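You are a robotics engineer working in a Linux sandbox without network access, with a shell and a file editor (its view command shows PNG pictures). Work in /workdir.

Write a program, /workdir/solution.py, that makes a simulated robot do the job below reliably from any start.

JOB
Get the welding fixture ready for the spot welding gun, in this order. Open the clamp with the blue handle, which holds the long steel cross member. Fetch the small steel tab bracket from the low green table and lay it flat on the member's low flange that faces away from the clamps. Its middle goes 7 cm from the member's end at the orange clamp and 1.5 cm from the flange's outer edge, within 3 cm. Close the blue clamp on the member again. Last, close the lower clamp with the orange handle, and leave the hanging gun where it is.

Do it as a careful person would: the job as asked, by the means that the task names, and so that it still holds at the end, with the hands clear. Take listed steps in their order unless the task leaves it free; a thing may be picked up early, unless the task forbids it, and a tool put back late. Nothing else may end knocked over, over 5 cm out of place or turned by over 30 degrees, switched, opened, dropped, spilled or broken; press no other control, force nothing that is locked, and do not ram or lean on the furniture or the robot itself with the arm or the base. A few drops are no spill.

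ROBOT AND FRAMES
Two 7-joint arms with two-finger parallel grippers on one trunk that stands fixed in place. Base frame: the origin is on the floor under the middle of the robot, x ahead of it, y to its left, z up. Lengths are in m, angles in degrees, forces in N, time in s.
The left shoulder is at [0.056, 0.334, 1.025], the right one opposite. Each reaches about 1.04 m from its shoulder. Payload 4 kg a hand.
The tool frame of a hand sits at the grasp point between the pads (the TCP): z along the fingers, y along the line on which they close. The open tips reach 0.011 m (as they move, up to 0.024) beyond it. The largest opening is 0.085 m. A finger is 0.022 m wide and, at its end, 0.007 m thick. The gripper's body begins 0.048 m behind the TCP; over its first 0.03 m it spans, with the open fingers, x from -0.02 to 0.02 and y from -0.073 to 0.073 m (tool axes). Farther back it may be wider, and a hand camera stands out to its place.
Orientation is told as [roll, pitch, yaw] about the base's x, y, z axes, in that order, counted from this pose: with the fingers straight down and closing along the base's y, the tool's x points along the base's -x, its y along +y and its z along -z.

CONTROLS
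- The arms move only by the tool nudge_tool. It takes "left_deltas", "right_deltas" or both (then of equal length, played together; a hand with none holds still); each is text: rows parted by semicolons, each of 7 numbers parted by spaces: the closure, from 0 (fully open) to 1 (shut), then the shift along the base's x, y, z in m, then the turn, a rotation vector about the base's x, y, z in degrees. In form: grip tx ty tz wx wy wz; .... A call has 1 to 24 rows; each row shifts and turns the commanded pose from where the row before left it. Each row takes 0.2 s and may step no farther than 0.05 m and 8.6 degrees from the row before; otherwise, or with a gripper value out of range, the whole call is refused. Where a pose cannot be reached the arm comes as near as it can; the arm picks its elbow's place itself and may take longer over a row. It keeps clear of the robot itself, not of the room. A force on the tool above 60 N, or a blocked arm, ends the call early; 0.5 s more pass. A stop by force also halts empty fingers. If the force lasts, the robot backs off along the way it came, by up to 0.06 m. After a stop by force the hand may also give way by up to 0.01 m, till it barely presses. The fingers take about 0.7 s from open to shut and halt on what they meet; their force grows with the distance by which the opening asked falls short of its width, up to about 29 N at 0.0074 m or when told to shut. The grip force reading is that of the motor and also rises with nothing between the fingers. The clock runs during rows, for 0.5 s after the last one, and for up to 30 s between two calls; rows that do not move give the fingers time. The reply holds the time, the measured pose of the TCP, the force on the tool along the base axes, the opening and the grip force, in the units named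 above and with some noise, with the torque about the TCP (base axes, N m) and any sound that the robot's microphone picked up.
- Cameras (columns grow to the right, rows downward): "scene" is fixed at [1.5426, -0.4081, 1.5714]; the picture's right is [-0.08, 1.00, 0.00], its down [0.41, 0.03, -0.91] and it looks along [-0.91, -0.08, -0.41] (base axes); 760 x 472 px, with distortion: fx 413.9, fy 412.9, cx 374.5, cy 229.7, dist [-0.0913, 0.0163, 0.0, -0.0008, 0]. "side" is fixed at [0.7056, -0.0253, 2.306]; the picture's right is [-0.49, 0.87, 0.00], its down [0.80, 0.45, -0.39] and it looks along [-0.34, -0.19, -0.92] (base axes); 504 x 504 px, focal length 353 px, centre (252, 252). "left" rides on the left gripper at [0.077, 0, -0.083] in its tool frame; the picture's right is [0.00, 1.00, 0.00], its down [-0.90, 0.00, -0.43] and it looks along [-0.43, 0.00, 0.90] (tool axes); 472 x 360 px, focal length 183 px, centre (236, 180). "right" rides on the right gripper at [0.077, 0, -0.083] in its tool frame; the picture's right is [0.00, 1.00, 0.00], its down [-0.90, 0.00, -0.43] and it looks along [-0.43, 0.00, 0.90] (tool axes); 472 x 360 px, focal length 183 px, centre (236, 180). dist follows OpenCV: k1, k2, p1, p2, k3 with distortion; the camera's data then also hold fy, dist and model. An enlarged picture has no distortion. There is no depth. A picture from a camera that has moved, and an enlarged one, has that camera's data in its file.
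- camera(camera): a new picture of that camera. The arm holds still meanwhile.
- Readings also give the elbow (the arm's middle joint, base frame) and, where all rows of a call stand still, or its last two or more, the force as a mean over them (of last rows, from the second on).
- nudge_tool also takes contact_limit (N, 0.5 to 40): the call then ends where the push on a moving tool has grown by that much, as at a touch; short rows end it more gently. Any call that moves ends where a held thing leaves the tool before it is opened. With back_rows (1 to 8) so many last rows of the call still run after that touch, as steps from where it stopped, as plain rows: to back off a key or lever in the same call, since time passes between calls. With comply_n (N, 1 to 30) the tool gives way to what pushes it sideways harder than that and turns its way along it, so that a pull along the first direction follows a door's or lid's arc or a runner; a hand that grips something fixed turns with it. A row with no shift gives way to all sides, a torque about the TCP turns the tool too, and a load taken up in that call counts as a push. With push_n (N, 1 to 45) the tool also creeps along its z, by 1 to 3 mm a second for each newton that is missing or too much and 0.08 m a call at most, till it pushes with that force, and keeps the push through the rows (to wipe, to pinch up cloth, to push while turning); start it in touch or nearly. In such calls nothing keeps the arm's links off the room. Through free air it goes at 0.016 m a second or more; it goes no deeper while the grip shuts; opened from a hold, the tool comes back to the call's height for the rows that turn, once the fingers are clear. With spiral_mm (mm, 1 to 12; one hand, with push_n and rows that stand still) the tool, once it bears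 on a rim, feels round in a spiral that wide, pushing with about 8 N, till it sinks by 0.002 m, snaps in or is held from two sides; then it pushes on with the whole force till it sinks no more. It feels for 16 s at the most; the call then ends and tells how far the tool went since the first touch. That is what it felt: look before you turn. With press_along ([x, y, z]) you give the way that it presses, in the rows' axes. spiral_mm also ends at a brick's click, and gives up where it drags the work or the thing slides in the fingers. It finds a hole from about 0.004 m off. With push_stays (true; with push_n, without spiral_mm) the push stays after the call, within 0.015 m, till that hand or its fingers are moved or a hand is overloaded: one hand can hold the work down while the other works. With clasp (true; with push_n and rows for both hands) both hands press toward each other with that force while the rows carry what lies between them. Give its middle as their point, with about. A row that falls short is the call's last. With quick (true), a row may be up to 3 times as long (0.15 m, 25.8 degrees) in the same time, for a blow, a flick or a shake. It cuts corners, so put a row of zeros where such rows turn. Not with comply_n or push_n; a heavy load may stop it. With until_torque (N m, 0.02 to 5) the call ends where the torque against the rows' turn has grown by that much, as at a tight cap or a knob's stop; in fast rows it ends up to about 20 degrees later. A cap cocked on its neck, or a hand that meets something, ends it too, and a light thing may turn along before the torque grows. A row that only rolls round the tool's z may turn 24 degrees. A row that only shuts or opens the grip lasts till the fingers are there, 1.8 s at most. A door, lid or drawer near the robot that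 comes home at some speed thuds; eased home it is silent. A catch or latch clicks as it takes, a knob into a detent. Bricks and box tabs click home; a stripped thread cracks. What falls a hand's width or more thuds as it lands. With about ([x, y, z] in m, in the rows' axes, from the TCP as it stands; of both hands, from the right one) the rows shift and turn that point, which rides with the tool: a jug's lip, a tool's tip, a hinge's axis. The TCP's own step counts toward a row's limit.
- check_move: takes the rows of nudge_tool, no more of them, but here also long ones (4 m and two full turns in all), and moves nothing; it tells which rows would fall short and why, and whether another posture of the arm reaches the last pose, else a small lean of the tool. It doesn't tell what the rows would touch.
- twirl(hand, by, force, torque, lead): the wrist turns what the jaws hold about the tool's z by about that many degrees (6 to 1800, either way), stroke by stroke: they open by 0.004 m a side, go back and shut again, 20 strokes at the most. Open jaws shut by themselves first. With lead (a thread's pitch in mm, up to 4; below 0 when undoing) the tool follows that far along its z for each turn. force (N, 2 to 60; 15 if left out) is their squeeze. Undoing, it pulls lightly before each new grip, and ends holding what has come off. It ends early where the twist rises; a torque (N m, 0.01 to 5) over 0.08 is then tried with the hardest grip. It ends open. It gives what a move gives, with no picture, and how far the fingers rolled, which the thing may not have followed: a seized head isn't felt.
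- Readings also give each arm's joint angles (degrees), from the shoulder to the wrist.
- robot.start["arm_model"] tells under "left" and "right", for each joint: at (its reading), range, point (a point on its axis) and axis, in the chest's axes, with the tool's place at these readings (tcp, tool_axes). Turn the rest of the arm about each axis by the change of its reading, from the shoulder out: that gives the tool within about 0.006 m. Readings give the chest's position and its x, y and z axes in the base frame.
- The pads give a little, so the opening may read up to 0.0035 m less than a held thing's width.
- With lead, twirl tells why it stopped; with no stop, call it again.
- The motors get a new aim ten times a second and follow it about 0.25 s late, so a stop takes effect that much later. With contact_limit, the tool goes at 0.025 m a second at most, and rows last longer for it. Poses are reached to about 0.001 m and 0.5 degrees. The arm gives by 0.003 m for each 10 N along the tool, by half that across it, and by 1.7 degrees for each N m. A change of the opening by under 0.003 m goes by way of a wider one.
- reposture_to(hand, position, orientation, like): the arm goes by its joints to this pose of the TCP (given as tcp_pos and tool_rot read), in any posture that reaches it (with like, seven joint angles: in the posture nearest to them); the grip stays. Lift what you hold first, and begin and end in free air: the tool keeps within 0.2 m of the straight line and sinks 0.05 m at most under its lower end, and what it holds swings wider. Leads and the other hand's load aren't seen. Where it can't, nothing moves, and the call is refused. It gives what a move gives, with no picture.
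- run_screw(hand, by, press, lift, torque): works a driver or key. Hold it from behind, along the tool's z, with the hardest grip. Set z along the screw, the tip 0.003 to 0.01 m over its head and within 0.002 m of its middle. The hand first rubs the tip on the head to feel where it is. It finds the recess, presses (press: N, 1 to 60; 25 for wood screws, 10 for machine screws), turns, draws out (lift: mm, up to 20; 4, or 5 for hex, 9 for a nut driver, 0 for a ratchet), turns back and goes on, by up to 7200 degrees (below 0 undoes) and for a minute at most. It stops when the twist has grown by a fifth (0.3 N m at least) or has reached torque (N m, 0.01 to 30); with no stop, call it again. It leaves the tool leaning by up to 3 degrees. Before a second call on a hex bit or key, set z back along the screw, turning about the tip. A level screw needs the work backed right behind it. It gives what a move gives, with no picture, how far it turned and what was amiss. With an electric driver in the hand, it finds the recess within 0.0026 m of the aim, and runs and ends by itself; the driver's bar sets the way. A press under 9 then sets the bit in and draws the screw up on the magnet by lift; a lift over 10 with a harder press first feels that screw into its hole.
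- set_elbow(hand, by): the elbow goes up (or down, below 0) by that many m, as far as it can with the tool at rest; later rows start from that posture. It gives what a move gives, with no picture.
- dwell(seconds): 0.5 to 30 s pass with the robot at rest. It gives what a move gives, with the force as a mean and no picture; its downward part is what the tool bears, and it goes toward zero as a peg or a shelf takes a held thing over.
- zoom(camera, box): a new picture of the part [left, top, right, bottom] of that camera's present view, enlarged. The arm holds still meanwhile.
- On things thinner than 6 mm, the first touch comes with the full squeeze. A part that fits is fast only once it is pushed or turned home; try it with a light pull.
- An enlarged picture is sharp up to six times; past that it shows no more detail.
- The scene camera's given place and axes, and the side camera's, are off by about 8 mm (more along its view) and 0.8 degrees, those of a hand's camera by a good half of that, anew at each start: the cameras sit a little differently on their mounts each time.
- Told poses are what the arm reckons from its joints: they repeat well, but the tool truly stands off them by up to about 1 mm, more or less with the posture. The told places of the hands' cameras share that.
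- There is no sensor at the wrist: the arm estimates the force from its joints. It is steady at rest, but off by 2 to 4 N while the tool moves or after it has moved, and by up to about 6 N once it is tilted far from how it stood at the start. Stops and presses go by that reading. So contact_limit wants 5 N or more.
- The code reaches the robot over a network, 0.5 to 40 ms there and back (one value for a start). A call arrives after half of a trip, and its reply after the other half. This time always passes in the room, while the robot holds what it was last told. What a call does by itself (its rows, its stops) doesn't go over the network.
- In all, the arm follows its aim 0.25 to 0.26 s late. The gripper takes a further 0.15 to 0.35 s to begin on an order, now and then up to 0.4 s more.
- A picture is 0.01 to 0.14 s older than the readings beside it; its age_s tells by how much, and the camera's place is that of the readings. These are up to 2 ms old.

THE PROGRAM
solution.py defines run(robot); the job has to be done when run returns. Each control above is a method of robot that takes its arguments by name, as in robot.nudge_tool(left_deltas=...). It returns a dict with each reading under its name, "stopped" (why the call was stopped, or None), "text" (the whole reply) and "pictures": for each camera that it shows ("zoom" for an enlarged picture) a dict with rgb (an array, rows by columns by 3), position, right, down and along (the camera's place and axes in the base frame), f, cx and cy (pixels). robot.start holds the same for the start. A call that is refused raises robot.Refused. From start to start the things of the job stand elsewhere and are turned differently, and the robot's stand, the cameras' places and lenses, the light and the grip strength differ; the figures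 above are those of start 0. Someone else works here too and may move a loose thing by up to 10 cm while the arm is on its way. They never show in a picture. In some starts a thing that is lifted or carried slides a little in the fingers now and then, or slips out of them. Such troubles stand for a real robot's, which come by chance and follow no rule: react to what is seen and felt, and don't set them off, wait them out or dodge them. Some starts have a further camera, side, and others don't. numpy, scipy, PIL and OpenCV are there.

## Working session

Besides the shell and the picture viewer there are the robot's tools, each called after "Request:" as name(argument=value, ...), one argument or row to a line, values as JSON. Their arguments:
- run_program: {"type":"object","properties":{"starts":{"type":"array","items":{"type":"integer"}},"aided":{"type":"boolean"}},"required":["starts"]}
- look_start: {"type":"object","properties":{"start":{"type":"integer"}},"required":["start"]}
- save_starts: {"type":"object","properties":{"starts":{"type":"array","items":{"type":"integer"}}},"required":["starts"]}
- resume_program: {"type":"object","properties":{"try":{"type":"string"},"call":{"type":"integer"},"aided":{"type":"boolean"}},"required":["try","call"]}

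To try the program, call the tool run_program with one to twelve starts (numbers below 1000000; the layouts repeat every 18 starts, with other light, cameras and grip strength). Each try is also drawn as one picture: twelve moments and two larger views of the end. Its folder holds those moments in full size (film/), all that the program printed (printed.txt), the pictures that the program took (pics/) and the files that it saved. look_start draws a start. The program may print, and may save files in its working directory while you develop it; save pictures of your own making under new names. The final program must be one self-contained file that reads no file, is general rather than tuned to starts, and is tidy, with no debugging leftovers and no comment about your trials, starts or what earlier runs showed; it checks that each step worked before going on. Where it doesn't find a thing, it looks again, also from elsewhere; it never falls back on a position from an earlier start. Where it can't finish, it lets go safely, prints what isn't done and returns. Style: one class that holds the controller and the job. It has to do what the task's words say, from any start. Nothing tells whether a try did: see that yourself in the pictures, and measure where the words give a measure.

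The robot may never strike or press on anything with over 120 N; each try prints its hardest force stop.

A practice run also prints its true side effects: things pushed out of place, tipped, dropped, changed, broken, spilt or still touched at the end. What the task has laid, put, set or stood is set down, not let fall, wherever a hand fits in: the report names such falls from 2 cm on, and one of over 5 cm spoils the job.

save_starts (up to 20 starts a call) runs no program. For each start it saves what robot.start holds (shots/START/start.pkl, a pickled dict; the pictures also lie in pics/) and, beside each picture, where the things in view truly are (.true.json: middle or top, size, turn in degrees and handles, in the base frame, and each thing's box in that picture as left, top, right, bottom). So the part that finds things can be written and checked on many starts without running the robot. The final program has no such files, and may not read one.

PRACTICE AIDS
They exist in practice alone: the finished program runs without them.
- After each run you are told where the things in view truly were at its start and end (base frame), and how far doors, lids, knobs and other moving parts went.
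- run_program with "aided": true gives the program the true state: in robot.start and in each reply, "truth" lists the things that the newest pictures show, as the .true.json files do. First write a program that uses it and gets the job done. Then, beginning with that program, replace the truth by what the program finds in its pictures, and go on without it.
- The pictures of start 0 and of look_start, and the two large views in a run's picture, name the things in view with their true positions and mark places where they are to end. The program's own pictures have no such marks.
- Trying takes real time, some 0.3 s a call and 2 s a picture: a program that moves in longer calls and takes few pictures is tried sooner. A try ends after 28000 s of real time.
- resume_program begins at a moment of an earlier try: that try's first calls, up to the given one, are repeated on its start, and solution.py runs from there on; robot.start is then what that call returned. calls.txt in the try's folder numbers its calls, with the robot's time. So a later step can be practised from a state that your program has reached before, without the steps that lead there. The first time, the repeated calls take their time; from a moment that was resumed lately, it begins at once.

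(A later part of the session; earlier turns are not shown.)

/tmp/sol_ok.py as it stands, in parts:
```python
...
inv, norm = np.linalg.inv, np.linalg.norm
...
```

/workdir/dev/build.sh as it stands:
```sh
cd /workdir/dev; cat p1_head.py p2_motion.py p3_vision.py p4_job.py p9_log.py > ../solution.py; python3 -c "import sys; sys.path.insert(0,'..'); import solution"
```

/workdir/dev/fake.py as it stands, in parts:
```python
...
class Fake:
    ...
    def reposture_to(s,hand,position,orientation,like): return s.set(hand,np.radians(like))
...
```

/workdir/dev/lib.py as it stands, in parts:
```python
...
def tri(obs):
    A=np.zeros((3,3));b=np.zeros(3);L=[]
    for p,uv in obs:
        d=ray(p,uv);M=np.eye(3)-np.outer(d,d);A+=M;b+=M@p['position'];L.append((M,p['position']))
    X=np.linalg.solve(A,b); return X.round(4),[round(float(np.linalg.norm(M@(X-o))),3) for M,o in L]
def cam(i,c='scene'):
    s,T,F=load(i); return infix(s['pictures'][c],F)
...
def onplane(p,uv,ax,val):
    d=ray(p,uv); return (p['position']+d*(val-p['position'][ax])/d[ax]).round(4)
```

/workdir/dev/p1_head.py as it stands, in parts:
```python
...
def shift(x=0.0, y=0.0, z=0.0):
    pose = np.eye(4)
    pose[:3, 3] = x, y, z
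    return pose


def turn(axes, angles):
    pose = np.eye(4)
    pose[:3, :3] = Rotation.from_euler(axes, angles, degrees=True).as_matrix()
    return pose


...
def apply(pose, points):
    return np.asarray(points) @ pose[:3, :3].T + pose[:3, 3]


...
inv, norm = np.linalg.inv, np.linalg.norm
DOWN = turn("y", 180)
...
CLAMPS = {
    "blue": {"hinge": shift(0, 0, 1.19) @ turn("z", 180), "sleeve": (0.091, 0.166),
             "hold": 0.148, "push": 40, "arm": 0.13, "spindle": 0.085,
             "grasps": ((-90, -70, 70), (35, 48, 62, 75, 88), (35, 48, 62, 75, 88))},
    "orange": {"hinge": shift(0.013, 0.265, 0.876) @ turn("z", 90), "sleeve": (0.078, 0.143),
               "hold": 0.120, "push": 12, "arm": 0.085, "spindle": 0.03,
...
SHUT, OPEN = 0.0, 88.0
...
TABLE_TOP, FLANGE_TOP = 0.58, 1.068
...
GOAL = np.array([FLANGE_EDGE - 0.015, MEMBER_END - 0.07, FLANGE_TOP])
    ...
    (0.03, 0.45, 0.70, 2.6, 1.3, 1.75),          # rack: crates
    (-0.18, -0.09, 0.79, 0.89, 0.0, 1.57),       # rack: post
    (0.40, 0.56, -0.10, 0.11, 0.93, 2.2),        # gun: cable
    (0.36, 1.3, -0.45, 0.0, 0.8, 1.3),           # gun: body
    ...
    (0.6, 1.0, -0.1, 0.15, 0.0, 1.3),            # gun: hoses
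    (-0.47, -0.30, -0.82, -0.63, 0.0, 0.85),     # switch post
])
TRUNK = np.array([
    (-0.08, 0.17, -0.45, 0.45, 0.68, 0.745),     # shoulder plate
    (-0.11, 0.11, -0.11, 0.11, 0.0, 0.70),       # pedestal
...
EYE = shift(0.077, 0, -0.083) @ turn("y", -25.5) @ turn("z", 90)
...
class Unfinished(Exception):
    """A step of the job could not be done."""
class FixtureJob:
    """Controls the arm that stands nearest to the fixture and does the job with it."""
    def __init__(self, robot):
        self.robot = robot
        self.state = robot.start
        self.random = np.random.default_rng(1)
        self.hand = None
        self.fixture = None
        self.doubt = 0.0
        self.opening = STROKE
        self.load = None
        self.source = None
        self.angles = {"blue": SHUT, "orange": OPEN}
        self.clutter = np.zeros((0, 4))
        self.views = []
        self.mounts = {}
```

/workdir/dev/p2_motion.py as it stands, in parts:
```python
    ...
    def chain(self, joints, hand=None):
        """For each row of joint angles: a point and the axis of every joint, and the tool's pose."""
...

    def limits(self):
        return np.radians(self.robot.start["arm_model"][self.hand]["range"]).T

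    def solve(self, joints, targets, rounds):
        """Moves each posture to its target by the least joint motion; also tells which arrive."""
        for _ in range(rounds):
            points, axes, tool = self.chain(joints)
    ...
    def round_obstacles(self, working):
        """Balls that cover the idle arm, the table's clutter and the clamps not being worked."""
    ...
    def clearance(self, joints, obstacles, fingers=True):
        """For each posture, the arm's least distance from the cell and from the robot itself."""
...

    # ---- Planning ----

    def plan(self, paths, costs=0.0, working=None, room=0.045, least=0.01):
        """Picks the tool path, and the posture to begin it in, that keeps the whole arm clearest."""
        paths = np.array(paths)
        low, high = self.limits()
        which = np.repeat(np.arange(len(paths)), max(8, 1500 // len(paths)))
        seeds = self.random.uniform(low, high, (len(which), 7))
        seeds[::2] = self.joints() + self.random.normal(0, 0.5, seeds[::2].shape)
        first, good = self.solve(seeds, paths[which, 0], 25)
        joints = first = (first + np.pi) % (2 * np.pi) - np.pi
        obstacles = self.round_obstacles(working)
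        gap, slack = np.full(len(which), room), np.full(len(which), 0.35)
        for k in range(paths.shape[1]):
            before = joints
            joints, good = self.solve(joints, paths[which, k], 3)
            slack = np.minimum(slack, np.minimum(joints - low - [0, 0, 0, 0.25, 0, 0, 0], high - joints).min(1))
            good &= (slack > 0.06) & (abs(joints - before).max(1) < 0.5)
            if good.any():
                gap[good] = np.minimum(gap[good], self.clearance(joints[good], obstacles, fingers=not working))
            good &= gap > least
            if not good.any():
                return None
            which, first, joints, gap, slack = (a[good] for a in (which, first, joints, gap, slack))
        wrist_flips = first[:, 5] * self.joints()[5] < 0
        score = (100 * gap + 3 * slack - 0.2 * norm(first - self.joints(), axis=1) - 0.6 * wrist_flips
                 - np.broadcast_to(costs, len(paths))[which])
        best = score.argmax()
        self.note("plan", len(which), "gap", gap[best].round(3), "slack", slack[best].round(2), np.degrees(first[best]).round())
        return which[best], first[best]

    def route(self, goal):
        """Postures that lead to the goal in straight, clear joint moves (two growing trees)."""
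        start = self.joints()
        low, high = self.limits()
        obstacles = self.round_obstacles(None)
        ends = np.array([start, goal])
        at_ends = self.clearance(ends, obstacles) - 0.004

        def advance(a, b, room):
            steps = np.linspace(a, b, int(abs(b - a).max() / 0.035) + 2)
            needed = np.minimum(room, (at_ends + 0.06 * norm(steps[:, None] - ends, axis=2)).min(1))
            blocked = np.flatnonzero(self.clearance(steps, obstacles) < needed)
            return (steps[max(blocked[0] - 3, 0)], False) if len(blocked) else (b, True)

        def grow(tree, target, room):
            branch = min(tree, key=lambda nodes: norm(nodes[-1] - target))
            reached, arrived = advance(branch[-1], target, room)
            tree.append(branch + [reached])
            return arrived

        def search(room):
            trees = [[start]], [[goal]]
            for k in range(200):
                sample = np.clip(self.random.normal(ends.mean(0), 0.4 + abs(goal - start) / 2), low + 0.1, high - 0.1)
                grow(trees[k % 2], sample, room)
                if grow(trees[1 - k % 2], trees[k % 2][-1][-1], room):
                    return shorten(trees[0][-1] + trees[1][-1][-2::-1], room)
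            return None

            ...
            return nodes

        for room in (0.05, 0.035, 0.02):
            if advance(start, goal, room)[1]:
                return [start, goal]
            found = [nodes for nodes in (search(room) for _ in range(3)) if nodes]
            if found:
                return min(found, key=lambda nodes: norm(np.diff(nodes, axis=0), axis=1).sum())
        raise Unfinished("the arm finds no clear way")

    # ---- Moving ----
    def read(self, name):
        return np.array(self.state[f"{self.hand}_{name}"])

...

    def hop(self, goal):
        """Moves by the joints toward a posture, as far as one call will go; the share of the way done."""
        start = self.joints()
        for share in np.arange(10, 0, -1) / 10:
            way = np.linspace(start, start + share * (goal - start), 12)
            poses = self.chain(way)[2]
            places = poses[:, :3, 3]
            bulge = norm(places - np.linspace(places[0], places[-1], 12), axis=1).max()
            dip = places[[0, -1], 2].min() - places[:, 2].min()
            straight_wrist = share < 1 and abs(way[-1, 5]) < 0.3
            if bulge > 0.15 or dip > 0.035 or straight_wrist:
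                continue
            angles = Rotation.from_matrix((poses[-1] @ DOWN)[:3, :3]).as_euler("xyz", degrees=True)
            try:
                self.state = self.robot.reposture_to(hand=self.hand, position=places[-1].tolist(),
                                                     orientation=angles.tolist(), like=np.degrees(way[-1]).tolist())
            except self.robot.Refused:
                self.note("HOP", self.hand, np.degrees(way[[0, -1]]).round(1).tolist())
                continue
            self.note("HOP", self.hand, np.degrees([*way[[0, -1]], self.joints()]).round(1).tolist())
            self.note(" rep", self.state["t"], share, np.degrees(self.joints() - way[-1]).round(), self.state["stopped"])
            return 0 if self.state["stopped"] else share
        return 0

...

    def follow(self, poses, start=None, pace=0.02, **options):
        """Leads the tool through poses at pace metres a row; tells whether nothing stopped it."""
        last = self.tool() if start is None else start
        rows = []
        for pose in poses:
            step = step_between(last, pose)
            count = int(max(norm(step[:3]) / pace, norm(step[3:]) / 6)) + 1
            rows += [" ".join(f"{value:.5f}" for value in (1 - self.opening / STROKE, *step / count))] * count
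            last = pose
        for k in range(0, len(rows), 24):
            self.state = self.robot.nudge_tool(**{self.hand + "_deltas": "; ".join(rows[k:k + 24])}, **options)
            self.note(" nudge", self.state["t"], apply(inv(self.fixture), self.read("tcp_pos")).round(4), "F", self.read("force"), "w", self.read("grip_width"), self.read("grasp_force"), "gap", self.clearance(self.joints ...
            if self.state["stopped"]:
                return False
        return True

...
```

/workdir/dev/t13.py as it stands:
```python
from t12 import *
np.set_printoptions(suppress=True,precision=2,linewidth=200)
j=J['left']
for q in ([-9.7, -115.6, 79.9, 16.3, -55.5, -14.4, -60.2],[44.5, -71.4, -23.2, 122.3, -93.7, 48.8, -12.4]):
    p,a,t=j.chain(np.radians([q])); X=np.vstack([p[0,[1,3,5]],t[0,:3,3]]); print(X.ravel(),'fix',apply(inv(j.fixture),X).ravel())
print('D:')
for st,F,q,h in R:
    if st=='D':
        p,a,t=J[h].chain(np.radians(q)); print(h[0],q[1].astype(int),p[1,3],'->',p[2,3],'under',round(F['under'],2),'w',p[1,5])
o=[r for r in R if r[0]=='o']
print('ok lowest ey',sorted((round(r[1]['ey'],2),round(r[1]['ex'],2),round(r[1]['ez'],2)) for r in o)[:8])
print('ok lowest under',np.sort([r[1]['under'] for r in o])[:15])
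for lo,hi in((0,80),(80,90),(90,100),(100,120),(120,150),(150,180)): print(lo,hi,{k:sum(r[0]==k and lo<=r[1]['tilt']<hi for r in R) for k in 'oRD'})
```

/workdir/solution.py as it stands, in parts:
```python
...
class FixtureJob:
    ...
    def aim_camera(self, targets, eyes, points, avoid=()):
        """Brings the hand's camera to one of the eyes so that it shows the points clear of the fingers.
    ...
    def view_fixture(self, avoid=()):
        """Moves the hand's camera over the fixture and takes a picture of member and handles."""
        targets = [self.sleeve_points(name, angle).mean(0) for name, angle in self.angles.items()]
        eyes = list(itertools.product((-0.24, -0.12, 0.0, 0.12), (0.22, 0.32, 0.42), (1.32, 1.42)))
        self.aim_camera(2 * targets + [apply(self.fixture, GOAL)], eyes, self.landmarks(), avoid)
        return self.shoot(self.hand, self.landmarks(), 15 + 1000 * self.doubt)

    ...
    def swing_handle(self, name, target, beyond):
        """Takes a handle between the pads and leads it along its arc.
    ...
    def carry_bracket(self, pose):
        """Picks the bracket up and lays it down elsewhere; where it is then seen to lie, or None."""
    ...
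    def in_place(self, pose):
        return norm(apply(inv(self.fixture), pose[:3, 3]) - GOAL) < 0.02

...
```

View /tmp/b.png

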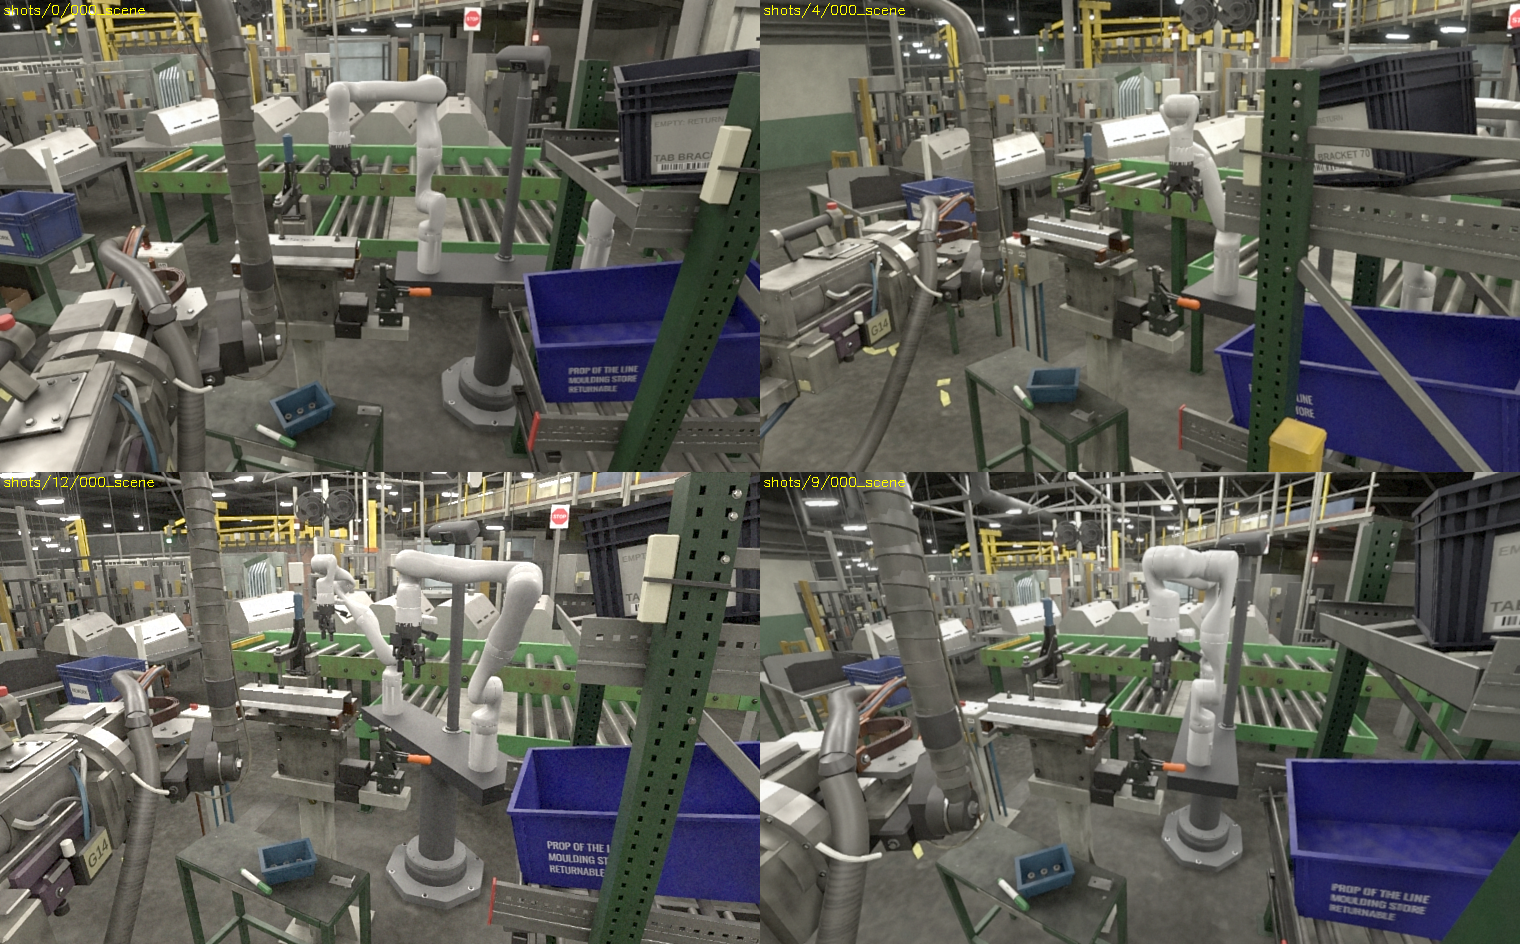

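```bash
cd /workdir/dev && cat > t14.py <<'E'
from lib import *
print('low corner',tri([(cam(0,'side'),(219,135)),(cam(4,'side'),(211,135)),(cam(4),(429,258)),(cam(9),(349,240))]))
print('low far corner',onplane(cam(9),(1375-760,738-472),2,0.62))
print('upper end',tri([(cam(0),(138,172)),(cam(9),(981-760,657-472)),(cam(12),(222,655-472))]))
for uv in [(110,10),(230,55),(470,150)]:
    print([onplane(cam(0,'side'),uv,2,z) for z in (.8,.9,1.0)])
for uv in [(300,172),(400,177),(500,182)]:
    print([onplane(cam(0),uv,2,z) for z in (.8,.9,1.0)])
print('post top',tri([(cam(0),(597,62)),(cam(0,'side'),(378,255)),(cam(9),(1383-760,520-472)),(cam(4,'side'),(408,775-500))]))
E
python3 t14.py
```

```text
low corner (array([-0.9266, -0.1907,  0.6104]), [0.014, 0.005, 0.016, 0.009])
low far corner [-0.9353  1.382   0.62  ]
upper end (array([-0.7813, -0.9775,  0.9835]), [0.044, 0.035, 0.06])
[array([-1.3312, -1.2402,  0.8   ]), array([-1.2258, -1.1098,  0.9   ]), array([-1.1205, -0.9793,  1.    ])]
[array([-1.3597, -0.345 ,  0.8   ]), array([-1.2524, -0.274 ,  0.9   ]), array([-1.1452, -0.203 ,  1.    ])]
[array([-1.3736,  1.1228,  0.8   ]), array([-1.2655,  1.0963,  0.9   ]), array([-1.1573,  1.0699,  1.    ])]
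[array([-1.5326, -0.3758,  0.8   ]), array([-1.1923, -0.2828,  0.9   ]), array([-0.852 , -0.1897,  1.    ])]
[array([-1.4695,  0.2937,  0.8   ]), array([-1.1373,  0.3   ,  0.9   ]), array([-0.8052,  0.3062,  1.    ])]
[array([-1.4228,  0.9205,  0.8   ]), array([-1.0967,  0.8455,  0.9   ]), array([-0.7706,  0.7705,  1.    ])]
post top (array([-0.1514,  0.8348,  1.5622]), [0.027, 0.012, 0.013, 0.013])
```

```bash
cd /workdir/dev && sh build.sh && python3 t13.py
```

```text
{'o': 404, 'R': 88, 'D': 30}
[ 0.06  0.34  1.02 -0.32  0.28  0.85 -0.61  0.31  0.74 -0.86  0.32  0.56] fix [-0.27  0.55  1.02 -0.58  0.77  0.85 -0.76  1.    0.74 -0.93  1.19  0.56]
[ 0.06  0.33  1.02 -0.22  0.61  1.16 -0.13  0.37  1.33 -0.25  0.09  1.37] fix [-0.27  0.54  1.02 -0.27  0.94  1.16 -0.38  0.7   1.33 -0.66  0.59  1.37]
D:
l [-27 -94  39  50  23 -73  21] [-0.32  0.14  1.  ] -> [-0.27  0.12  1.18] under -0.11 w [-0.58  0.18  1.17]
l [ -15 -119   80   13  -50  -12  -55] [-0.3   0.24  0.82] -> [-0.32  0.28  0.85] under -0.01 w [-0.58  0.24  0.69]
l [  2 -99  15 100 -22 -37 -43] [-0.36  0.35  0.96] -> [-0.15  0.2   1.37] under -0.23 w [-0.35  0.43  1.27]
l [ -40  -91   43  132 -130   85  -44] [-0.26  0.06  1.02] -> [-0.22  0.61  1.16] under -0.16 w [-0.21  0.31  1.2 ]
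l [ 27 -85 -52  59 -32  70  17] [-0.31  0.53  1.05] -> [-0.26  0.54  1.21] under -0.09 w [-0.54  0.41  1.23]
l [  26  -48 -107   59   40   59  -19] [-0.22  0.48  1.3 ] -> [-0.2   0.45  1.33] under 0.09 w [-0.49  0.33  1.34]
l [ -8 -86 -24  86  58  64 -91] [-0.36  0.27  1.05] -> [-0.31  0.42  1.2 ] under -0.17 w [-0.34  0.14  1.33]
l [   2 -117  -80   69   42   74  -84] [-0.31  0.35  0.82] -> [-0.34  0.35  0.89] under -0.07 w [-0.43  0.07  0.81]
l [ -11 -108    8   91   76  110 -111] [-0.33  0.25  0.89] -> [-0.25  0.05  1.06] under -0.24 w [-0.43  0.28  1.19]
l [ -9 -55 169  92 -20  70 -29] [-0.29  0.29  1.26] -> [-0.28  0.25  1.26] under 0.25 w [-0.46  0.33  1.  ]
l [ -17 -106  -40   19   42  -91  -49] [-0.33  0.22  0.9 ] -> [-0.33  0.23  0.9 ] under -0.05 w [-0.59  0.05  0.88]
l [  8 -74 -52  53  60 -20 -90] [-0.34  0.4   1.14] -> [-0.33  0.42  1.16] under -0.07 w [-0.51  0.22  1.33]
r [   0  -38    1   24  -45   32 -122] [-0.2  -0.33  1.36] -> [-0.15 -0.26  1.38] under -0.03 w [-0.28 -0.33  1.66]
r [ -9 -50  77  74 -60  64  10] [-0.26 -0.29  1.3 ] -> [-0.2  -0.29  1.36] under 0.04 w [-0.32 -0.57  1.41]
r [  30  -61   29   91  -25  -76 -106] [-0.25 -0.52  1.23] -> [-0.26 -0.46  1.26] under -0.08 w [-0.06 -0.58  1.47]
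r [ 24 -91  36  96 -43 -74 -99] [-0.32 -0.51  1.02] -> [-0.34 -0.39  1.15] under -0.17 w [-0.22 -0.66  1.27]
r [ -14  -87   77  101   -4  -69 -156] [-0.35 -0.23  1.05] -> [-0.09 -0.7   1.15] under -0.04 w [-0.36 -0.54  1.12]
r [ 79 -93 -49  77 -92  23  27] [-0.01 -0.74  0.99] -> [ 0.04 -0.7   1.22] under -0.13 w [-0.26 -0.78  1.18]
r [ 49 -51 -49 117 -82 111 -74] [-0.15 -0.59  1.28] -> [-0.11 -0.59  1.31] under 0.02 w [-0.17 -0.28  1.33]
r [ 57 -82 -59 120  11 -71  78] [-0.16 -0.69  1.07] -> [-0.05 -0.53  1.38] under -0.07 w [-0.26 -0.41  1.18]
r [ 63 -81  -6  76 -21  87  38] [-0.12 -0.71  1.09] -> [ 0.07 -0.72  1.19] under -0.17 w [-0.17 -0.71  1.4 ]
r [ 84 -81 -24 124   9  36  10] [ 0.03 -0.74  1.09] -> [ 0.19 -0.68  1.21] under -0.15 w [-0.07 -0.53  1.29]
r [ 40 -67 -41  94 -16  20 -52] [-0.23 -0.59  1.19] -> [-0.13 -0.6   1.28] under -0.08 w [-0.28 -0.35  1.39]
r [  95  -77  -71  103   60   29 -107] [ 0.11 -0.74  1.11] -> [ 0.12 -0.73  1.14] under -0.02 w [-0.19 -0.67  1.18]
r [ 102  -78  -27  124   64   51 -108] [ 0.16 -0.73  1.11] -> [-0.29 -0.39  1.25] under -0.14 w [-0.01 -0.54  1.29]
r [-28 -32  -9  63 -45  80 -47] [-0.14 -0.23  1.38] -> [-0.14 -0.34  1.39] under -0.02 w [ 0.02 -0.26  1.65]
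r [ -1 -43   0  76 -30 -13  29] [-0.23 -0.33  1.33] -> [ 0.1  -0.51  1.4 ] under -0.05 w [-0.06 -0.32  1.6 ]
r [ 47 -66  -8  74 -19 -48 132] [-0.2  -0.62  1.19] -> [-0.05 -0.67  1.25] under -0.12 w [-0.21 -0.55  1.5 ]
r [ 36 -48 -34  60 -11 -60 130] [-0.19 -0.52  1.3 ] -> [-0.11 -0.54  1.35] under -0.05 w [-0.26 -0.38  1.57]
r [ 14 -39  41  61 -18 -45  60] [-0.19 -0.4   1.35] -> [-0.13 -0.32  1.4 ] under -0.02 w [-0.08 -0.56  1.6 ]
ok lowest ey [(np.float64(0.12), np.float64(-0.26), np.float64(1.2)), (np.float64(0.13), np.float64(-0.26), np.float64(1.21)), (np.float64(0.13), np.float64(-0.26), np.float64(1.22)), (np.float64(0.14), np.float64(-0.31), np.float64(0.96)), (np.float64(0.14), np.float64(-0.31), np.float64(0.97)), (np.float64(0.15), np.float64(-0.32), np.float64(0.98)), (np.float64(0.15), np.float64(-0.28), np.float64(1.19)), (np.float64(0.15), np.float64(-0.27), np.float64(1.21))]
ok lowest under [-0.2  -0.17 -0.17 -0.16 -0.15 -0.14 -0.14 -0.13 -0.13 -0.13 -0.12 -0.12 -0.12 -0.11 -0.11]
0 80 {'o': np.int64(115), 'R': np.int64(0), 'D': np.int64(6)}
80 90 {'o': np.int64(28), 'R': np.int64(0), 'D': np.int64(3)}
90 100 {'o': np.int64(33), 'R': np.int64(7), 'D': np.int64(3)}
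100 120 {'o': np.int64(65), 'R': np.int64(11), 'D': np.int64(8)}
120 150 {'o': np.int64(99), 'R': np.int64(41), 'D': np.int64(6)}
150 180 {'o': np.int64(64), 'R': np.int64(29), 'D': np.int64(4)}
```

```bash
cd /workdir/dev && python3 - <<'E'
import re
h=open('p1_head.py').read()
h=h.replace("""    (-0.18, -0.09, 0.79, 0.89, 0.0, 1.57),       # rack: post
""","""    (-0.19, -0.09, 0.78, 0.90, 0.0, 1.58),       # rack: post
""")
h=h.replace("""    (-0.47, -0.30, -0.82, -0.63, 0.0, 0.85),     # switch post
""","""    (-0.47, -0.30, -0.82, -0.63, 0.0, 0.85),     # switch post
    (-2.5, -0.89, -1.5, 2.6, 0.0, 0.68),         # conveyor: lower deck
    (-2.5, -1.12, -1.5, 2.6, 0.0, 1.0),          # conveyor: upper deck
""")
h=h.replace("        self.source = None\n","")
open('p1_head.py','w').write(h)
m=open('p2_motion.py').read()
m=m.replace('''    # ---- Planning ----
''','''    def ease(self, joints):
        """For each posture, how far it lies within those that the robot takes when asked to.

        These have the elbow raised, on its own side and not behind the trunk, and no upturned hand.
        """
        points, _, tool = self.chain(joints)
        upper, span = points[:, 3] - points[:, 1], points[:, 5] - points[:, 1]
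        raised = upper[:, 2] - span[:, 2] * (upper * span).sum(1) / (span * span).sum(1)
        outward = points[:, 3, 1] * np.sign(points[:, 1, 1])
        return np.min([raised, outward - 0.12, points[:, 3, 0] + 0.14, -0.2 * tool[:, 2, 2]], 0)

    # ---- Planning ----
''')
m=m.replace('''        first, good = self.solve(seeds, paths[which, 0], 25)
        joints = first = (first + np.pi) % (2 * np.pi) - np.pi
        obstacles = self.round_obstacles(working)
        gap, slack = np.full(len(which), room), np.full(len(which), 0.35)
''','''        joints = first = (self.solve(seeds, paths[which, 0], 25)[0] + np.pi) % (2 * np.pi) - np.pi
        obstacles = self.round_obstacles(working)
        gap, slack = np.full(len(which), room), np.where(self.ease(first) > 0, 0.35, 0)
''')
m=m.replace('''        """Postures that lead to the goal in straight, clear joint moves (two growing trees)."""
        start = self.joints()
        low, high = self.limits()
        obstacles = self.round_obstacles(None)
        ends = np.array([start, goal])
        at_ends = self.clearance(ends, obstacles) - 0.004

        def advance(a, b, room):
            steps = np.linspace(a, b, int(abs(b - a).max() / 0.035) + 2)
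            needed = np.minimum(room, (at_ends + 0.06 * norm(steps[:, None] - ends, axis=2)).min(1))
            blocked = np.flatnonzero(self.clearance(steps, obstacles) < needed)
            return (steps[max(blocked[0] - 3, 0)], False) if len(blocked) else (b, True)
''','''        """Postures that lead to the goal in straight, clear joint moves (two growing trees), or None."""
        start = self.joints()
        low, high = self.limits()
        obstacles = self.round_obstacles(None)
        ends = np.array([start, goal])
        at_ends = self.clearance(ends, obstacles) - 0.004
        least_ease = min(self.ease(ends).min(), 0) - 0.02

        def advance(a, b, room):
            steps = np.linspace(a, b, int(abs(b - a).max() / 0.035) + 2)
            needed = np.minimum(room, (at_ends + 0.06 * norm(steps[:, None] - ends, axis=2)).min(1))
            blocked = np.flatnonzero((self.clearance(steps, obstacles) < needed) | (self.ease(steps) < least_ease))
            return (steps[max(blocked[0] - 3, 0)], False) if len(blocked) else (b, True)
''')
m=m.replace('''        raise Unfinished("the arm finds no clear way")
''','''        return None
''')
a=m.index('    def hop(self'); b=m.index('    def follow(self')
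m=m[:a]+'''    def stands_at(self, posture):
        points = self.chain(np.array([self.joints(), posture]))[0]
        return norm(points[0] - points[1], axis=1).max() < 0.03

    def hop(self, goal):
        """Moves by the joints toward a posture, as far as one call will go.

        Returns the share of the way done, or 0 where the arm did not end as asked.
        """
        start = self.joints()
        for share in np.arange(10, 0, -1) / 10:
            way = np.linspace(start, start + share * (goal - start), 12)
            poses = self.chain(way)[2]
            places = poses[:, :3, 3]
            bulge = norm(places - np.linspace(places[0], places[-1], 12), axis=1).max()
            dip = places[[0, -1], 2].min() - places[:, 2].min()
            straight_wrist = share < 1 and abs(way[-1, 5]) < 0.3
            if bulge > 0.15 or dip > 0.035 or straight_wrist:
                continue
            angles = Rotation.from_matrix((poses[-1] @ DOWN)[:3, :3]).as_euler("xyz", degrees=True)
            try:
                self.state = self.robot.reposture_to(hand=self.hand, position=places[-1].tolist(),
                                                     orientation=angles.tolist(), like=np.degrees(way[-1]).tolist())
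            except self.robot.Refused:
                self.note("HOP", self.hand, np.degrees(way[[0, -1]]).round(1).tolist())
                continue
            self.note("HOP", self.hand, np.degrees([*way[[0, -1]], self.joints()]).round(1).tolist())
            self.note(" rep", self.state["t"], share, np.degrees(self.joints() - way[-1]).round(), self.state["stopped"])
            return share if self.stands_at(way[-1]) and not self.state["stopped"] else 0
        return 0

    def travel(self, goal):
        """Takes the arm through free air into a posture; tells whether it got there."""
        def reach(node):
            return next((share for share in map(self.hop, [node] * 12) if share in (0, 1)), 0)

        for _ in range(2):
            nodes = self.route(goal)
            if nodes and all(map(reach, nodes[1:])):
                return True
            self.note("MARK travel failed", bool(nodes))
            if not nodes or self.state["stopped"]:
                break
        return False

'''+m[b:]
open('p2_motion.py','w').write(m)
E
sh build.sh
cat > t15.py <<'E'
# whole job on a kinematic stand-in with true poses: counts planning failures
from fake import *
from solution import *
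import collections
class Dry(FixtureJob):
    def note(s,*a):
        if a[0]=='plan': s.plans.append((float(a[3]),a[-1]))
        if a[0]=='HOP': s.hops+=1
        if 'MARK' in a[0]: s.ev.append(s.stage+':'+a[0][5:]+str(a[1:]))
    def shoot(s,camera,points=None,margin=0): return dict(pose=s.tool()@EYE)
    def grip(s,o):
        s.opening=o; return s.w
    def route(s,g):
        n=FixtureJob.route(s,g)
        if n: s.len.append(round(float(norm(np.diff(n,axis=0),axis=1).sum()),1))
        return n
    def holding(s): return True
    def look_in_hand(s): return True
    def look_near(s,e): return e
def dry(i,seed,B=None):
    r=Fake(i); r.s['stopped']=None; j=Dry(r); j.random=np.random.default_rng(seed); j.fixture=r.F; j.hand='left' if apply(j.fixture,GOAL)[1]>0 else 'right'
    j.plans=[];j.hops=0;j.ev=[];j.len=[]; t=time.time()
    b=r.T['steel tab bracket']; B=shift(*b['centre'][:2],TABLE_TOP)@turn('z',b['yaw']) if B is None else j.fixture@B
    try:
        j.stage='view'; tried=[]; j.doubt=.012
        for k in range(3): tried.append(j.view_fixture(tried)['pose']); j.doubt=.003 if k==0 else .001
        j.stage='open'; j.w=.025
        for k in range(3):
            j.swing_handle('blue',OPEN,0)
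            if j.angles['blue']==OPEN: break
            j.ev.append('open again')
        j.stage='find'; eyes=list(itertools.product((0.18,0.24,0.3),(0.26,0.32),(0.82,0.88))); area=apply(j.fixture,list(itertools.product((0.17,0.41),(.1,.29),[TABLE_TOP])))
        if not j.aim_camera(area,eyes,area): j.ev.append('no table view')
        j.stage='carry'; j.w=.002
        for k in range(3):
            B=j.carry_bracket(B) 
            if B is None: j.ev.append('carry failed'); break
            if j.in_place(B): break
            j.ev.append('regrasp')
        j.w=.025
        for n in CLAMPS:
            j.stage=n
            for k in range(3):
                j.swing_handle(n,SHUT,-6)
                if j.angles[n]==SHUT: break
                j.ev.append(n+' again')
        j.stage='end'; j.view_fixture(); j.stage='home'; j.travel(np.radians(r.start[j.hand+'_joint angles']))
    except Unfinished as e: j.ev.append(str(e))
    print(i,seed,f'{time.time()-t:.0f}s hops',j.hops,'len',j.len,'gap',[int(p[0]*1000) for p in j.plans],j.ev,flush=True)
    return j
if __name__=='__main__':
    for i in map(int,sys.argv[2:]): dry(i,int(sys.argv[1]))
E
export OMP_NUM_THREADS=1; (python3 t15.py 1 0 1 2 3 4 5 6 7 8 > /tmp/o1 2>&1 &  python3 t15.py 1 9 10 11 12 13 14 15 16 17 > /tmp/o2 2>&1; wait); cat /tmp/o1 /tmp/o2
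```

```text
0 1 9s hops 18 len [0.7, 2.3, 3.8, 3.2, 4.6, 2.2, 3.5, 3.6, 1.4, 2.1] gap [45, 45, 45, 45, 45, 18, 45, 44, 45] []
1 1 16s hops 27 len [1.0, 2.8, 3.8, 8.5, 3.5, 6.5, 5.0, 1.5, 1.3, 4.9] gap [45, 45, 45, 43, 45, 24, 45, 45, 45] []
2 1 17s hops 30 len [1.0, 2.8, 3.8, 8.5, 3.5, 6.6, 4.6, 1.5, 1.0, 5.4] gap [45, 45, 45, 43, 45, 24, 45, 45, 45] []
3 1 17s hops 27 len [5.7, 2.7, 3.3, 1.7, 3.9, 1.5, 2.5, 2.6, 1.7, 2.5] gap [45, 45, 45, 45, 25, 24, 45, 45, 45] []
4 1 16s hops 30 len [1.6, 3.4, 2.5, 5.9, 3.2, 2.8, 4.4, 3.8, 2.5, 8.3] gap [45, 45, 45, 45, 45, 20, 43, 45, 45] []
5 1 9s hops 20 len [0.7, 2.3, 3.8, 3.2, 4.6, 2.1, 3.1, 4.0, 2.4, 2.7] gap [45, 45, 45, 45, 45, 17, 45, 45, 45] []
6 1 14s hops 27 len [1.0, 2.8, 3.8, 8.5, 3.5, 4.8, 4.7, 1.3, 1.0, 5.3] gap [45, 45, 45, 43, 45, 11, 45, 45, 45] []
7 1 15s hops 22 len [1.1, 4.2, 4.2, 2.1, 3.5, 1.9, 5.5, 1.5, 2.0, 4.5] gap [45, 45, 45, 45, 45, 22, 45, 45, 45] []
8 1 14s hops 23 len [0.7, 2.3, 3.8, 3.2, 4.6, 2.3, 3.3, 4.8, 1.5, 2.3] gap [45, 45, 45, 45, 45, 24, 45, 45, 45] []
9 1 99s hops 11 len [1.9, 5.4, 1.2, 2.0, 6.8, 1.2, 1.7] gap [45, 45, 45, 45, 45, 19, 45, 45, 45, 45, 45] ['carry:travel failed(False,)', 'carry failed', 'blue:travel failed(False,)', 'blue again', 'blue:travel failed(False,)', 'blue again', 'blue:travel failed(False,)', 'blue again', 'home:travel failed(False,)']
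10 1 16s hops 27 len [1.0, 2.8, 3.8, 8.5, 3.5, 5.1, 3.0, 2.6, 1.6, 1.2, 5.2] gap [45, 45, 45, 43, 45, 10, 45, 45, 45] ['carry:travel failed(True,)']
11 1 9s hops 22 len [5.6, 4.0, 0.4, 3.9, 3.0, 1.7, 2.7, 1.5, 1.3, 5.4] gap [45, 45, 45, 43, 45, 30, 45, 45, 45] []
12 1 14s hops 25 len [1.1, 4.2, 4.2, 2.1, 3.3, 1.6, 2.7, 5.1, 1.5, 7.0] gap [45, 45, 45, 45, 45, 24, 45, 45, 45] []
13 1 14s hops 22 len [1.1, 4.2, 4.2, 2.1, 3.3, 1.9, 6.0, 6.4, 1.8, 3.4] gap [45, 45, 45, 45, 45, 28, 45, 45, 45] []
14 1 11s hops 21 len [0.7, 2.3, 3.8, 3.2, 4.6, 2.0, 3.0, 1.5, 1.1, 5.1] gap [45, 45, 45, 45, 45, 15, 45, 45, 45] []
15 1 9s hops 21 len [0.7, 2.3, 3.8, 3.2, 4.6, 1.6, 3.0, 1.6, 1.3, 5.0] gap [45, 45, 45, 45, 45, 30, 45, 45, 45] []
16 1 13s hops 27 len [0.7, 2.3, 3.8, 3.2, 4.6, 5.4, 3.3, 7.9, 1.2, 4.4] gap [45, 45, 45, 45, 45, 28, 45, 45, 45] []
17 1 48s hops 24 len [2.7, 3.8, 0.2, 5.3, 3.8, 3.3, 8.6, 5.6, 2.5] gap [45, 45, 45, 45, 45, 11, 45, 28, 11, 45] ['find:travel failed(False,)', 'no table view', 'orange:travel failed(False,)', 'orange again']
```

```bash
cd /workdir/dev && export OMP_NUM_THREADS=1; cat > /tmp/q.py <<'E'
import sys; sys.path.insert(0,'/workdir/dev')
from t15 import *
j=dry(int(sys.argv[1]),1)
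print(np.degrees(j.limits()), j.robot.start[j.hand+'_joint angles'])
for g,q in j.plans:
    p,a,t=j.chain(np.radians([q])); print(q.astype(int),'elbow',p[0,3].round(2),'ease',j.ease(np.radians([q])).round(3),'tcp',apply(inv(j.fixture),t[0,:3,3]).round(2))
E
python3 /tmp/q.py 9 > /tmp/o1 & python3 /tmp/q.py 17 > /tmp/o2; wait; cat /tmp/o1 /tmp/o2
```

```text
9 1 99s hops 11 len [1.9, 5.4, 1.2, 2.0, 6.8, 1.2, 1.7] gap [45, 45, 45, 45, 45, 19, 45, 45, 45, 45, 45] ['carry:travel failed(False,)', 'carry failed', 'blue:travel failed(False,)', 'blue again', 'blue:travel failed(False,)', 'blue again', 'blue:travel failed(False,)', 'blue again', 'home:travel failed(False,)']
[[-175. -126. -175.    2. -175. -117. -175.]
 [ 175.  126.  175.  145.  175.  117.  175.]] [-98.2, 5.0, -28.4, 86.5, 2.4, 89.1, -110.1]
[ -40   -3  -74   97   52  102 -165] elbow [0.03 0.32 1.44] ease [0.107] tcp [-0.21  0.14  1.24]
[-62 -10 -14  60   4  95 131] elbow [0.02 0.27 1.44] ease [0.048] tcp [-0.01  0.21  1.39]
[-27 -29  38  69  -6  97 152] elbow [-0.12  0.25  1.39] ease [0.018] tcp [-0.02  0.39  1.38]
[-10   6  62  58 -50  95  55] elbow [0.11 0.35 1.44] ease [0.08] tcp [0.   0.06 1.39]
[ 108  -52 -141   99  -69   58  148] elbow [0.18 0.64 1.28] ease [0.184] tcp [0.25 0.35 0.77]
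[-88  76 -40  61  36  69 141] elbow [0.07 0.74 1.13] ease [0.14] tcp [0.25 0.24 0.67]
[ 84  -1  44 141  95  85 128] elbow [0.07 0.33 1.45] ease [0.005] tcp [-0.19  0.06  1.2 ]
[-104   -2 -138  139  -81  -79  -52] elbow [0.05 0.31 1.45] ease [0.005] tcp [-0.2   0.06  1.19]
[ 81  -1  40 141 -85 -85 -52] elbow [0.07 0.33 1.45] ease [0.005] tcp [-0.2   0.06  1.2 ]
[ 101  -16 -132  121  -36   71  146] elbow [0.1  0.45 1.43] ease [0.177] tcp [0.02 0.42 0.95]
[ 163   25 -129   64  -13  103  164] elbow [-0.1   0.26  1.41] ease [0.032] tcp [-0.03  0.36  1.38]
17 1 57s hops 24 len [2.7, 3.8, 0.2, 5.3, 3.8, 3.3, 8.6, 5.6, 2.5] gap [45, 45, 45, 45, 45, 11, 45, 28, 11, 45] ['find:travel failed(False,)', 'no table view', 'orange:travel failed(False,)', 'orange again']
[[-175. -126. -175.    2. -175. -117. -175.]
 [ 175.  126.  175.  145.  175.  117.  175.]] [-50.2, 3.8, 22.8, 87.5, -1.5, 89.0, -107.0]
[ 55 -36 -23 115  44  97 -24] elbow [-0.08 -0.54  1.36] ease [0.055] tcp [-0.21  0.14  1.24]
[ 57   6  24  45  32 110 169] elbow [ 0.09 -0.29  1.44] ease [0.057] tcp [-0.01  0.2   1.39]
[ 49   6  14  45  33 111 168] elbow [ 0.09 -0.3   1.44] ease [0.058] tcp [-0.01  0.2   1.39]
[  86  -58   87   63  -28   96 -107] elbow [ 0.05 -0.68  1.25] ease [0.006] tcp [-0.02 -0.07  1.34]
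[-157  -72  159   38   43   79 -131] elbow [ 0.42 -0.16  1.16] ease [0.038] tcp [0.25 0.37 0.78]
[ 22  63  -6  83  47  35 -61] elbow [ 0.41 -0.19  1.22] ease [0.075] tcp [0.19 0.28 0.67]
[-103  -13 -155  127   57  110  -51] elbow [ 0.06 -0.23  1.43] ease [0.001] tcp [-0.17  0.07  1.2 ]
[-133  -38  160   90 -130  -79   -5] elbow [ 0.22 -0.13  1.36] ease [0.01] tcp [-0.02  0.42  0.94]
[  27   55  -51   61 -131 -106 -161] elbow [ 0.37 -0.18  1.27] ease [0.062] tcp [0.01 0.42 0.95]
[ 53 -31 -31 118  45  99 -56] elbow [-0.07 -0.51  1.38] ease [0.073] tcp [-0.22  0.16  1.23]
```

```bash
cd /workdir/dev && python3 - <<'E'
m=open('p2_motion.py').read()
m=m.replace('''    def limits(self):
        return np.radians(self.robot.start["arm_model"][self.hand]["range"]).T
''','''    def limits(self):
        """The joints' ranges, with the third narrowed to one of the shoulder's two mirror postures."""
        ranges = np.array(self.robot.start["arm_model"][self.hand]["range"])
        ranges[2] = -115, 115
        return np.radians(ranges).T
''')
m=m.replace('''            for k in range(200):
                sample = np.clip(self.random.normal(ends.mean(0), 0.4 + abs(goal - start) / 2), low + 0.1, high - 0.1)
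                grow(trees[k % 2], sample, room)
''','''            for k in range(300):
                if k % 4 < 2:
                    sample = self.random.normal(ends.mean(0), 0.4 + abs(goal - start) / 2)
                else:
                    sample = self.random.normal(trees[k % 2][self.random.integers(k)][-1], 0.3)
                grow(trees[k % 2], np.clip(sample, low + 0.1, high - 0.1), room)
''')
open('p2_motion.py','w').write(m)
E
sh build.sh; export OMP_NUM_THREADS=1; (for s in 1 2 3; do python3 t15.py $s 0 1 3 4 6 ; done > /tmp/o1 2>&1 &  for s in 1 2 3; do python3 t15.py $s 9 10 12 17 35; done > /tmp/o2 2>&1; wait); cat /tmp/o1 /tmp/o2
```

```text
0 1 15s hops 23 len [0.7, 3.5, 0.9, 2.1, 5.5, 1.3, 4.9, 2.9, 1.2, 5.2] gap [45, 45, 45, 45, 45, 22, 43, 45, 45] []
1 1 12s hops 24 len [1.0, 2.8, 0.5, 4.9, 2.9, 1.6, 2.6, 1.5, 1.0, 5.3] gap [45, 45, 45, 43, 45, 26, 45, 45, 45] []
3 1 16s hops 23 len [5.9, 2.8, 3.7, 1.9, 5.5, 2.1, 3.7, 2.3, 1.1, 5.9] gap [45, 45, 45, 45, 45, 24, 45, 45, 45] []
4 1 9s hops 19 len [1.6, 3.4, 0.6, 2.0, 3.1, 3.1, 3.9, 1.4, 1.5, 3.2] gap [45, 45, 45, 45, 45, 20, 45, 45, 45] []
6 1 12s hops 23 len [1.0, 2.8, 0.5, 4.9, 2.9, 2.3, 2.4, 1.6, 1.0, 5.3] gap [45, 45, 45, 43, 45, 12, 45, 45, 45] []
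0 2 23s hops 25 len [0.8, 2.3, 3.0, 3.9, 4.8, 6.0, 5.4, 1.4, 1.2, 5.3] gap [45, 45, 45, 45, 45, 18, 45, 45, 45] []
1 2 20s hops 30 len [1.2, 2.6, 1.0, 5.4, 2.6, 4.6, 6.8, 1.6, 1.0, 5.5] gap [45, 45, 45, 45, 45, 27, 45, 45, 45] []
3 2 16s hops 23 len [5.5, 2.8, 3.5, 2.0, 3.7, 1.5, 4.2, 2.0, 1.3, 5.7] gap [45, 45, 45, 45, 45, 26, 45, 45, 45] []
4 2 14s hops 24 len [2.0, 3.5, 2.7, 3.8, 7.0, 3.7, 4.0, 1.4, 1.4, 3.3] gap [45, 45, 45, 45, 25, 20, 45, 45, 45] []
6 2 9s hops 23 len [1.2, 2.6, 1.0, 5.4, 2.6, 2.1, 2.2, 1.6, 1.0, 5.2] gap [45, 45, 45, 45, 45, 11, 45, 45, 45] []
0 3 10s hops 22 len [0.7, 2.4, 2.1, 1.7, 3.4, 3.1, 1.5, 4.4, 1.4, 1.0, 5.1] gap [45, 45, 45, 45, 25, 22, 45, 45, 45] ['find:travel failed(True,)']
1 3 7s hops 21 len [1.0, 4.0, 1.8, 4.6, 2.6, 1.7, 2.9, 1.6, 1.3, 4.8] gap [45, 45, 45, 45, 45, 27, 45, 45, 45] []
3 3 15s hops 27 len [5.2, 2.9, 3.5, 1.7, 6.0, 2.9, 4.0, 2.4, 1.1, 5.9] gap [45, 45, 45, 45, 45, 26, 45, 45, 45] []
4 3 6s hops 17 len [3.3, 2.4, 0.1, 1.6, 2.6, 3.3, 3.4, 1.6, 1.4, 3.3] gap [44, 45, 45, 45, 45, 20, 45, 45, 45] []
6 3 8s hops 20 len [1.0, 4.0, 0.0, 4.0, 2.6, 2.1, 2.3, 1.5, 1.1, 5.1] gap [45, 45, 45, 43, 45, 11, 45, 45, 45] []
9 1 13s hops 20 len [1.5, 4.5, 0.9, 2.0, 6.2, 1.6, 3.4, 4.7, 3.9, 4.1] gap [45, 45, 45, 45, 45, 19, 45, 38, 45] []
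10 1 10s hops 23 len [1.0, 2.8, 0.5, 4.9, 2.9, 2.3, 2.4, 1.6, 1.0, 5.3] gap [45, 45, 45, 43, 45, 10, 45, 45, 45] []
12 1 12s hops 22 len [1.1, 4.2, 4.2, 2.1, 3.6, 2.2, 4.1, 1.8, 1.1, 2.8] gap [45, 45, 45, 45, 45, 30, 45, 45, 45] []
17 1 8s hops 20 len [2.7, 3.7, 0.1, 2.8, 6.1, 1.5, 3.3, 2.5, 2.2, 2.4] gap [45, 45, 45, 45, 45, 16, 17, 28, 45] []
35 1 56s hops 42 len [8.1, 3.2, 3.5, 12.0, 10.9, 1.5, 7.0, 5.5, 2.4, 6.5] gap [45, 45, 45, 45, 45, 16, 15, 11, 45] ['blue again']
9 2 12s hops 20 len [2.1, 5.0, 0.4, 1.8, 5.0, 2.8, 4.5, 3.9, 1.2, 1.3] gap [43, 45, 45, 45, 45, 14, 45, 33, 45] []
10 2 10s hops 20 len [1.2, 2.6, 1.0, 5.4, 2.6, 2.2, 2.6, 1.5, 1.1, 5.7] gap [45, 45, 45, 45, 45, 10, 45, 45, 45] []
12 2 16s hops 26 len [1.2, 1.4, 3.2, 1.9, 3.6, 1.7, 2.6, 5.3, 1.7, 6.1] gap [45, 45, 45, 45, 45, 20, 45, 45, 45] []
17 2 12s hops 29 len [2.5, 3.5, 3.1, 2.7, 3.4, 3.0, 2.9, 5.8, 3.0, 5.1] gap [35, 45, 45, 45, 45, 16, 23, 11, 45] ['blue again']
35 2 11s hops 25 len [2.6, 0.4, 3.1, 2.7, 4.0, 1.6, 3.0, 2.5, 1.8, 3.1] gap [45, 45, 45, 45, 25, 11, 17, 12, 45] ['blue again']
9 3 14s hops 22 len [4.3, 5.1, 1.3, 4.5, 5.8, 1.5, 4.0, 2.8, 1.8, 1.4] gap [45, 44, 45, 45, 45, 19, 45, 45, 45] []
10 3 10s hops 20 len [1.0, 4.0, 0.0, 4.0, 2.7, 2.2, 2.5, 2.0, 1.1, 5.5] gap [45, 45, 45, 43, 45, 10, 45, 45, 45] []
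12 3 14s hops 31 len [1.4, 1.1, 4.0, 3.1, 3.9, 2.3, 5.8, 4.7, 1.6, 4.6] gap [45, 45, 44, 45, 45, 30, 45, 33, 45] []
17 3 6s hops 20 len [2.7, 3.7, 3.1, 3.9, 3.9, 1.5, 1.4, 2.7, 4.9] gap [45, 45, 45, 44, 45, 16, 28, 44] ['blue again', 'blue again', 'blue again']
35 3 9s hops 26 len [5.5, 3.8, 0.7, 2.9, 3.6, 2.7, 2.6, 4.8, 2.5, 2.7] gap [45, 45, 45, 45, 45, 16, 25, 12, 45] ['blue again']
```

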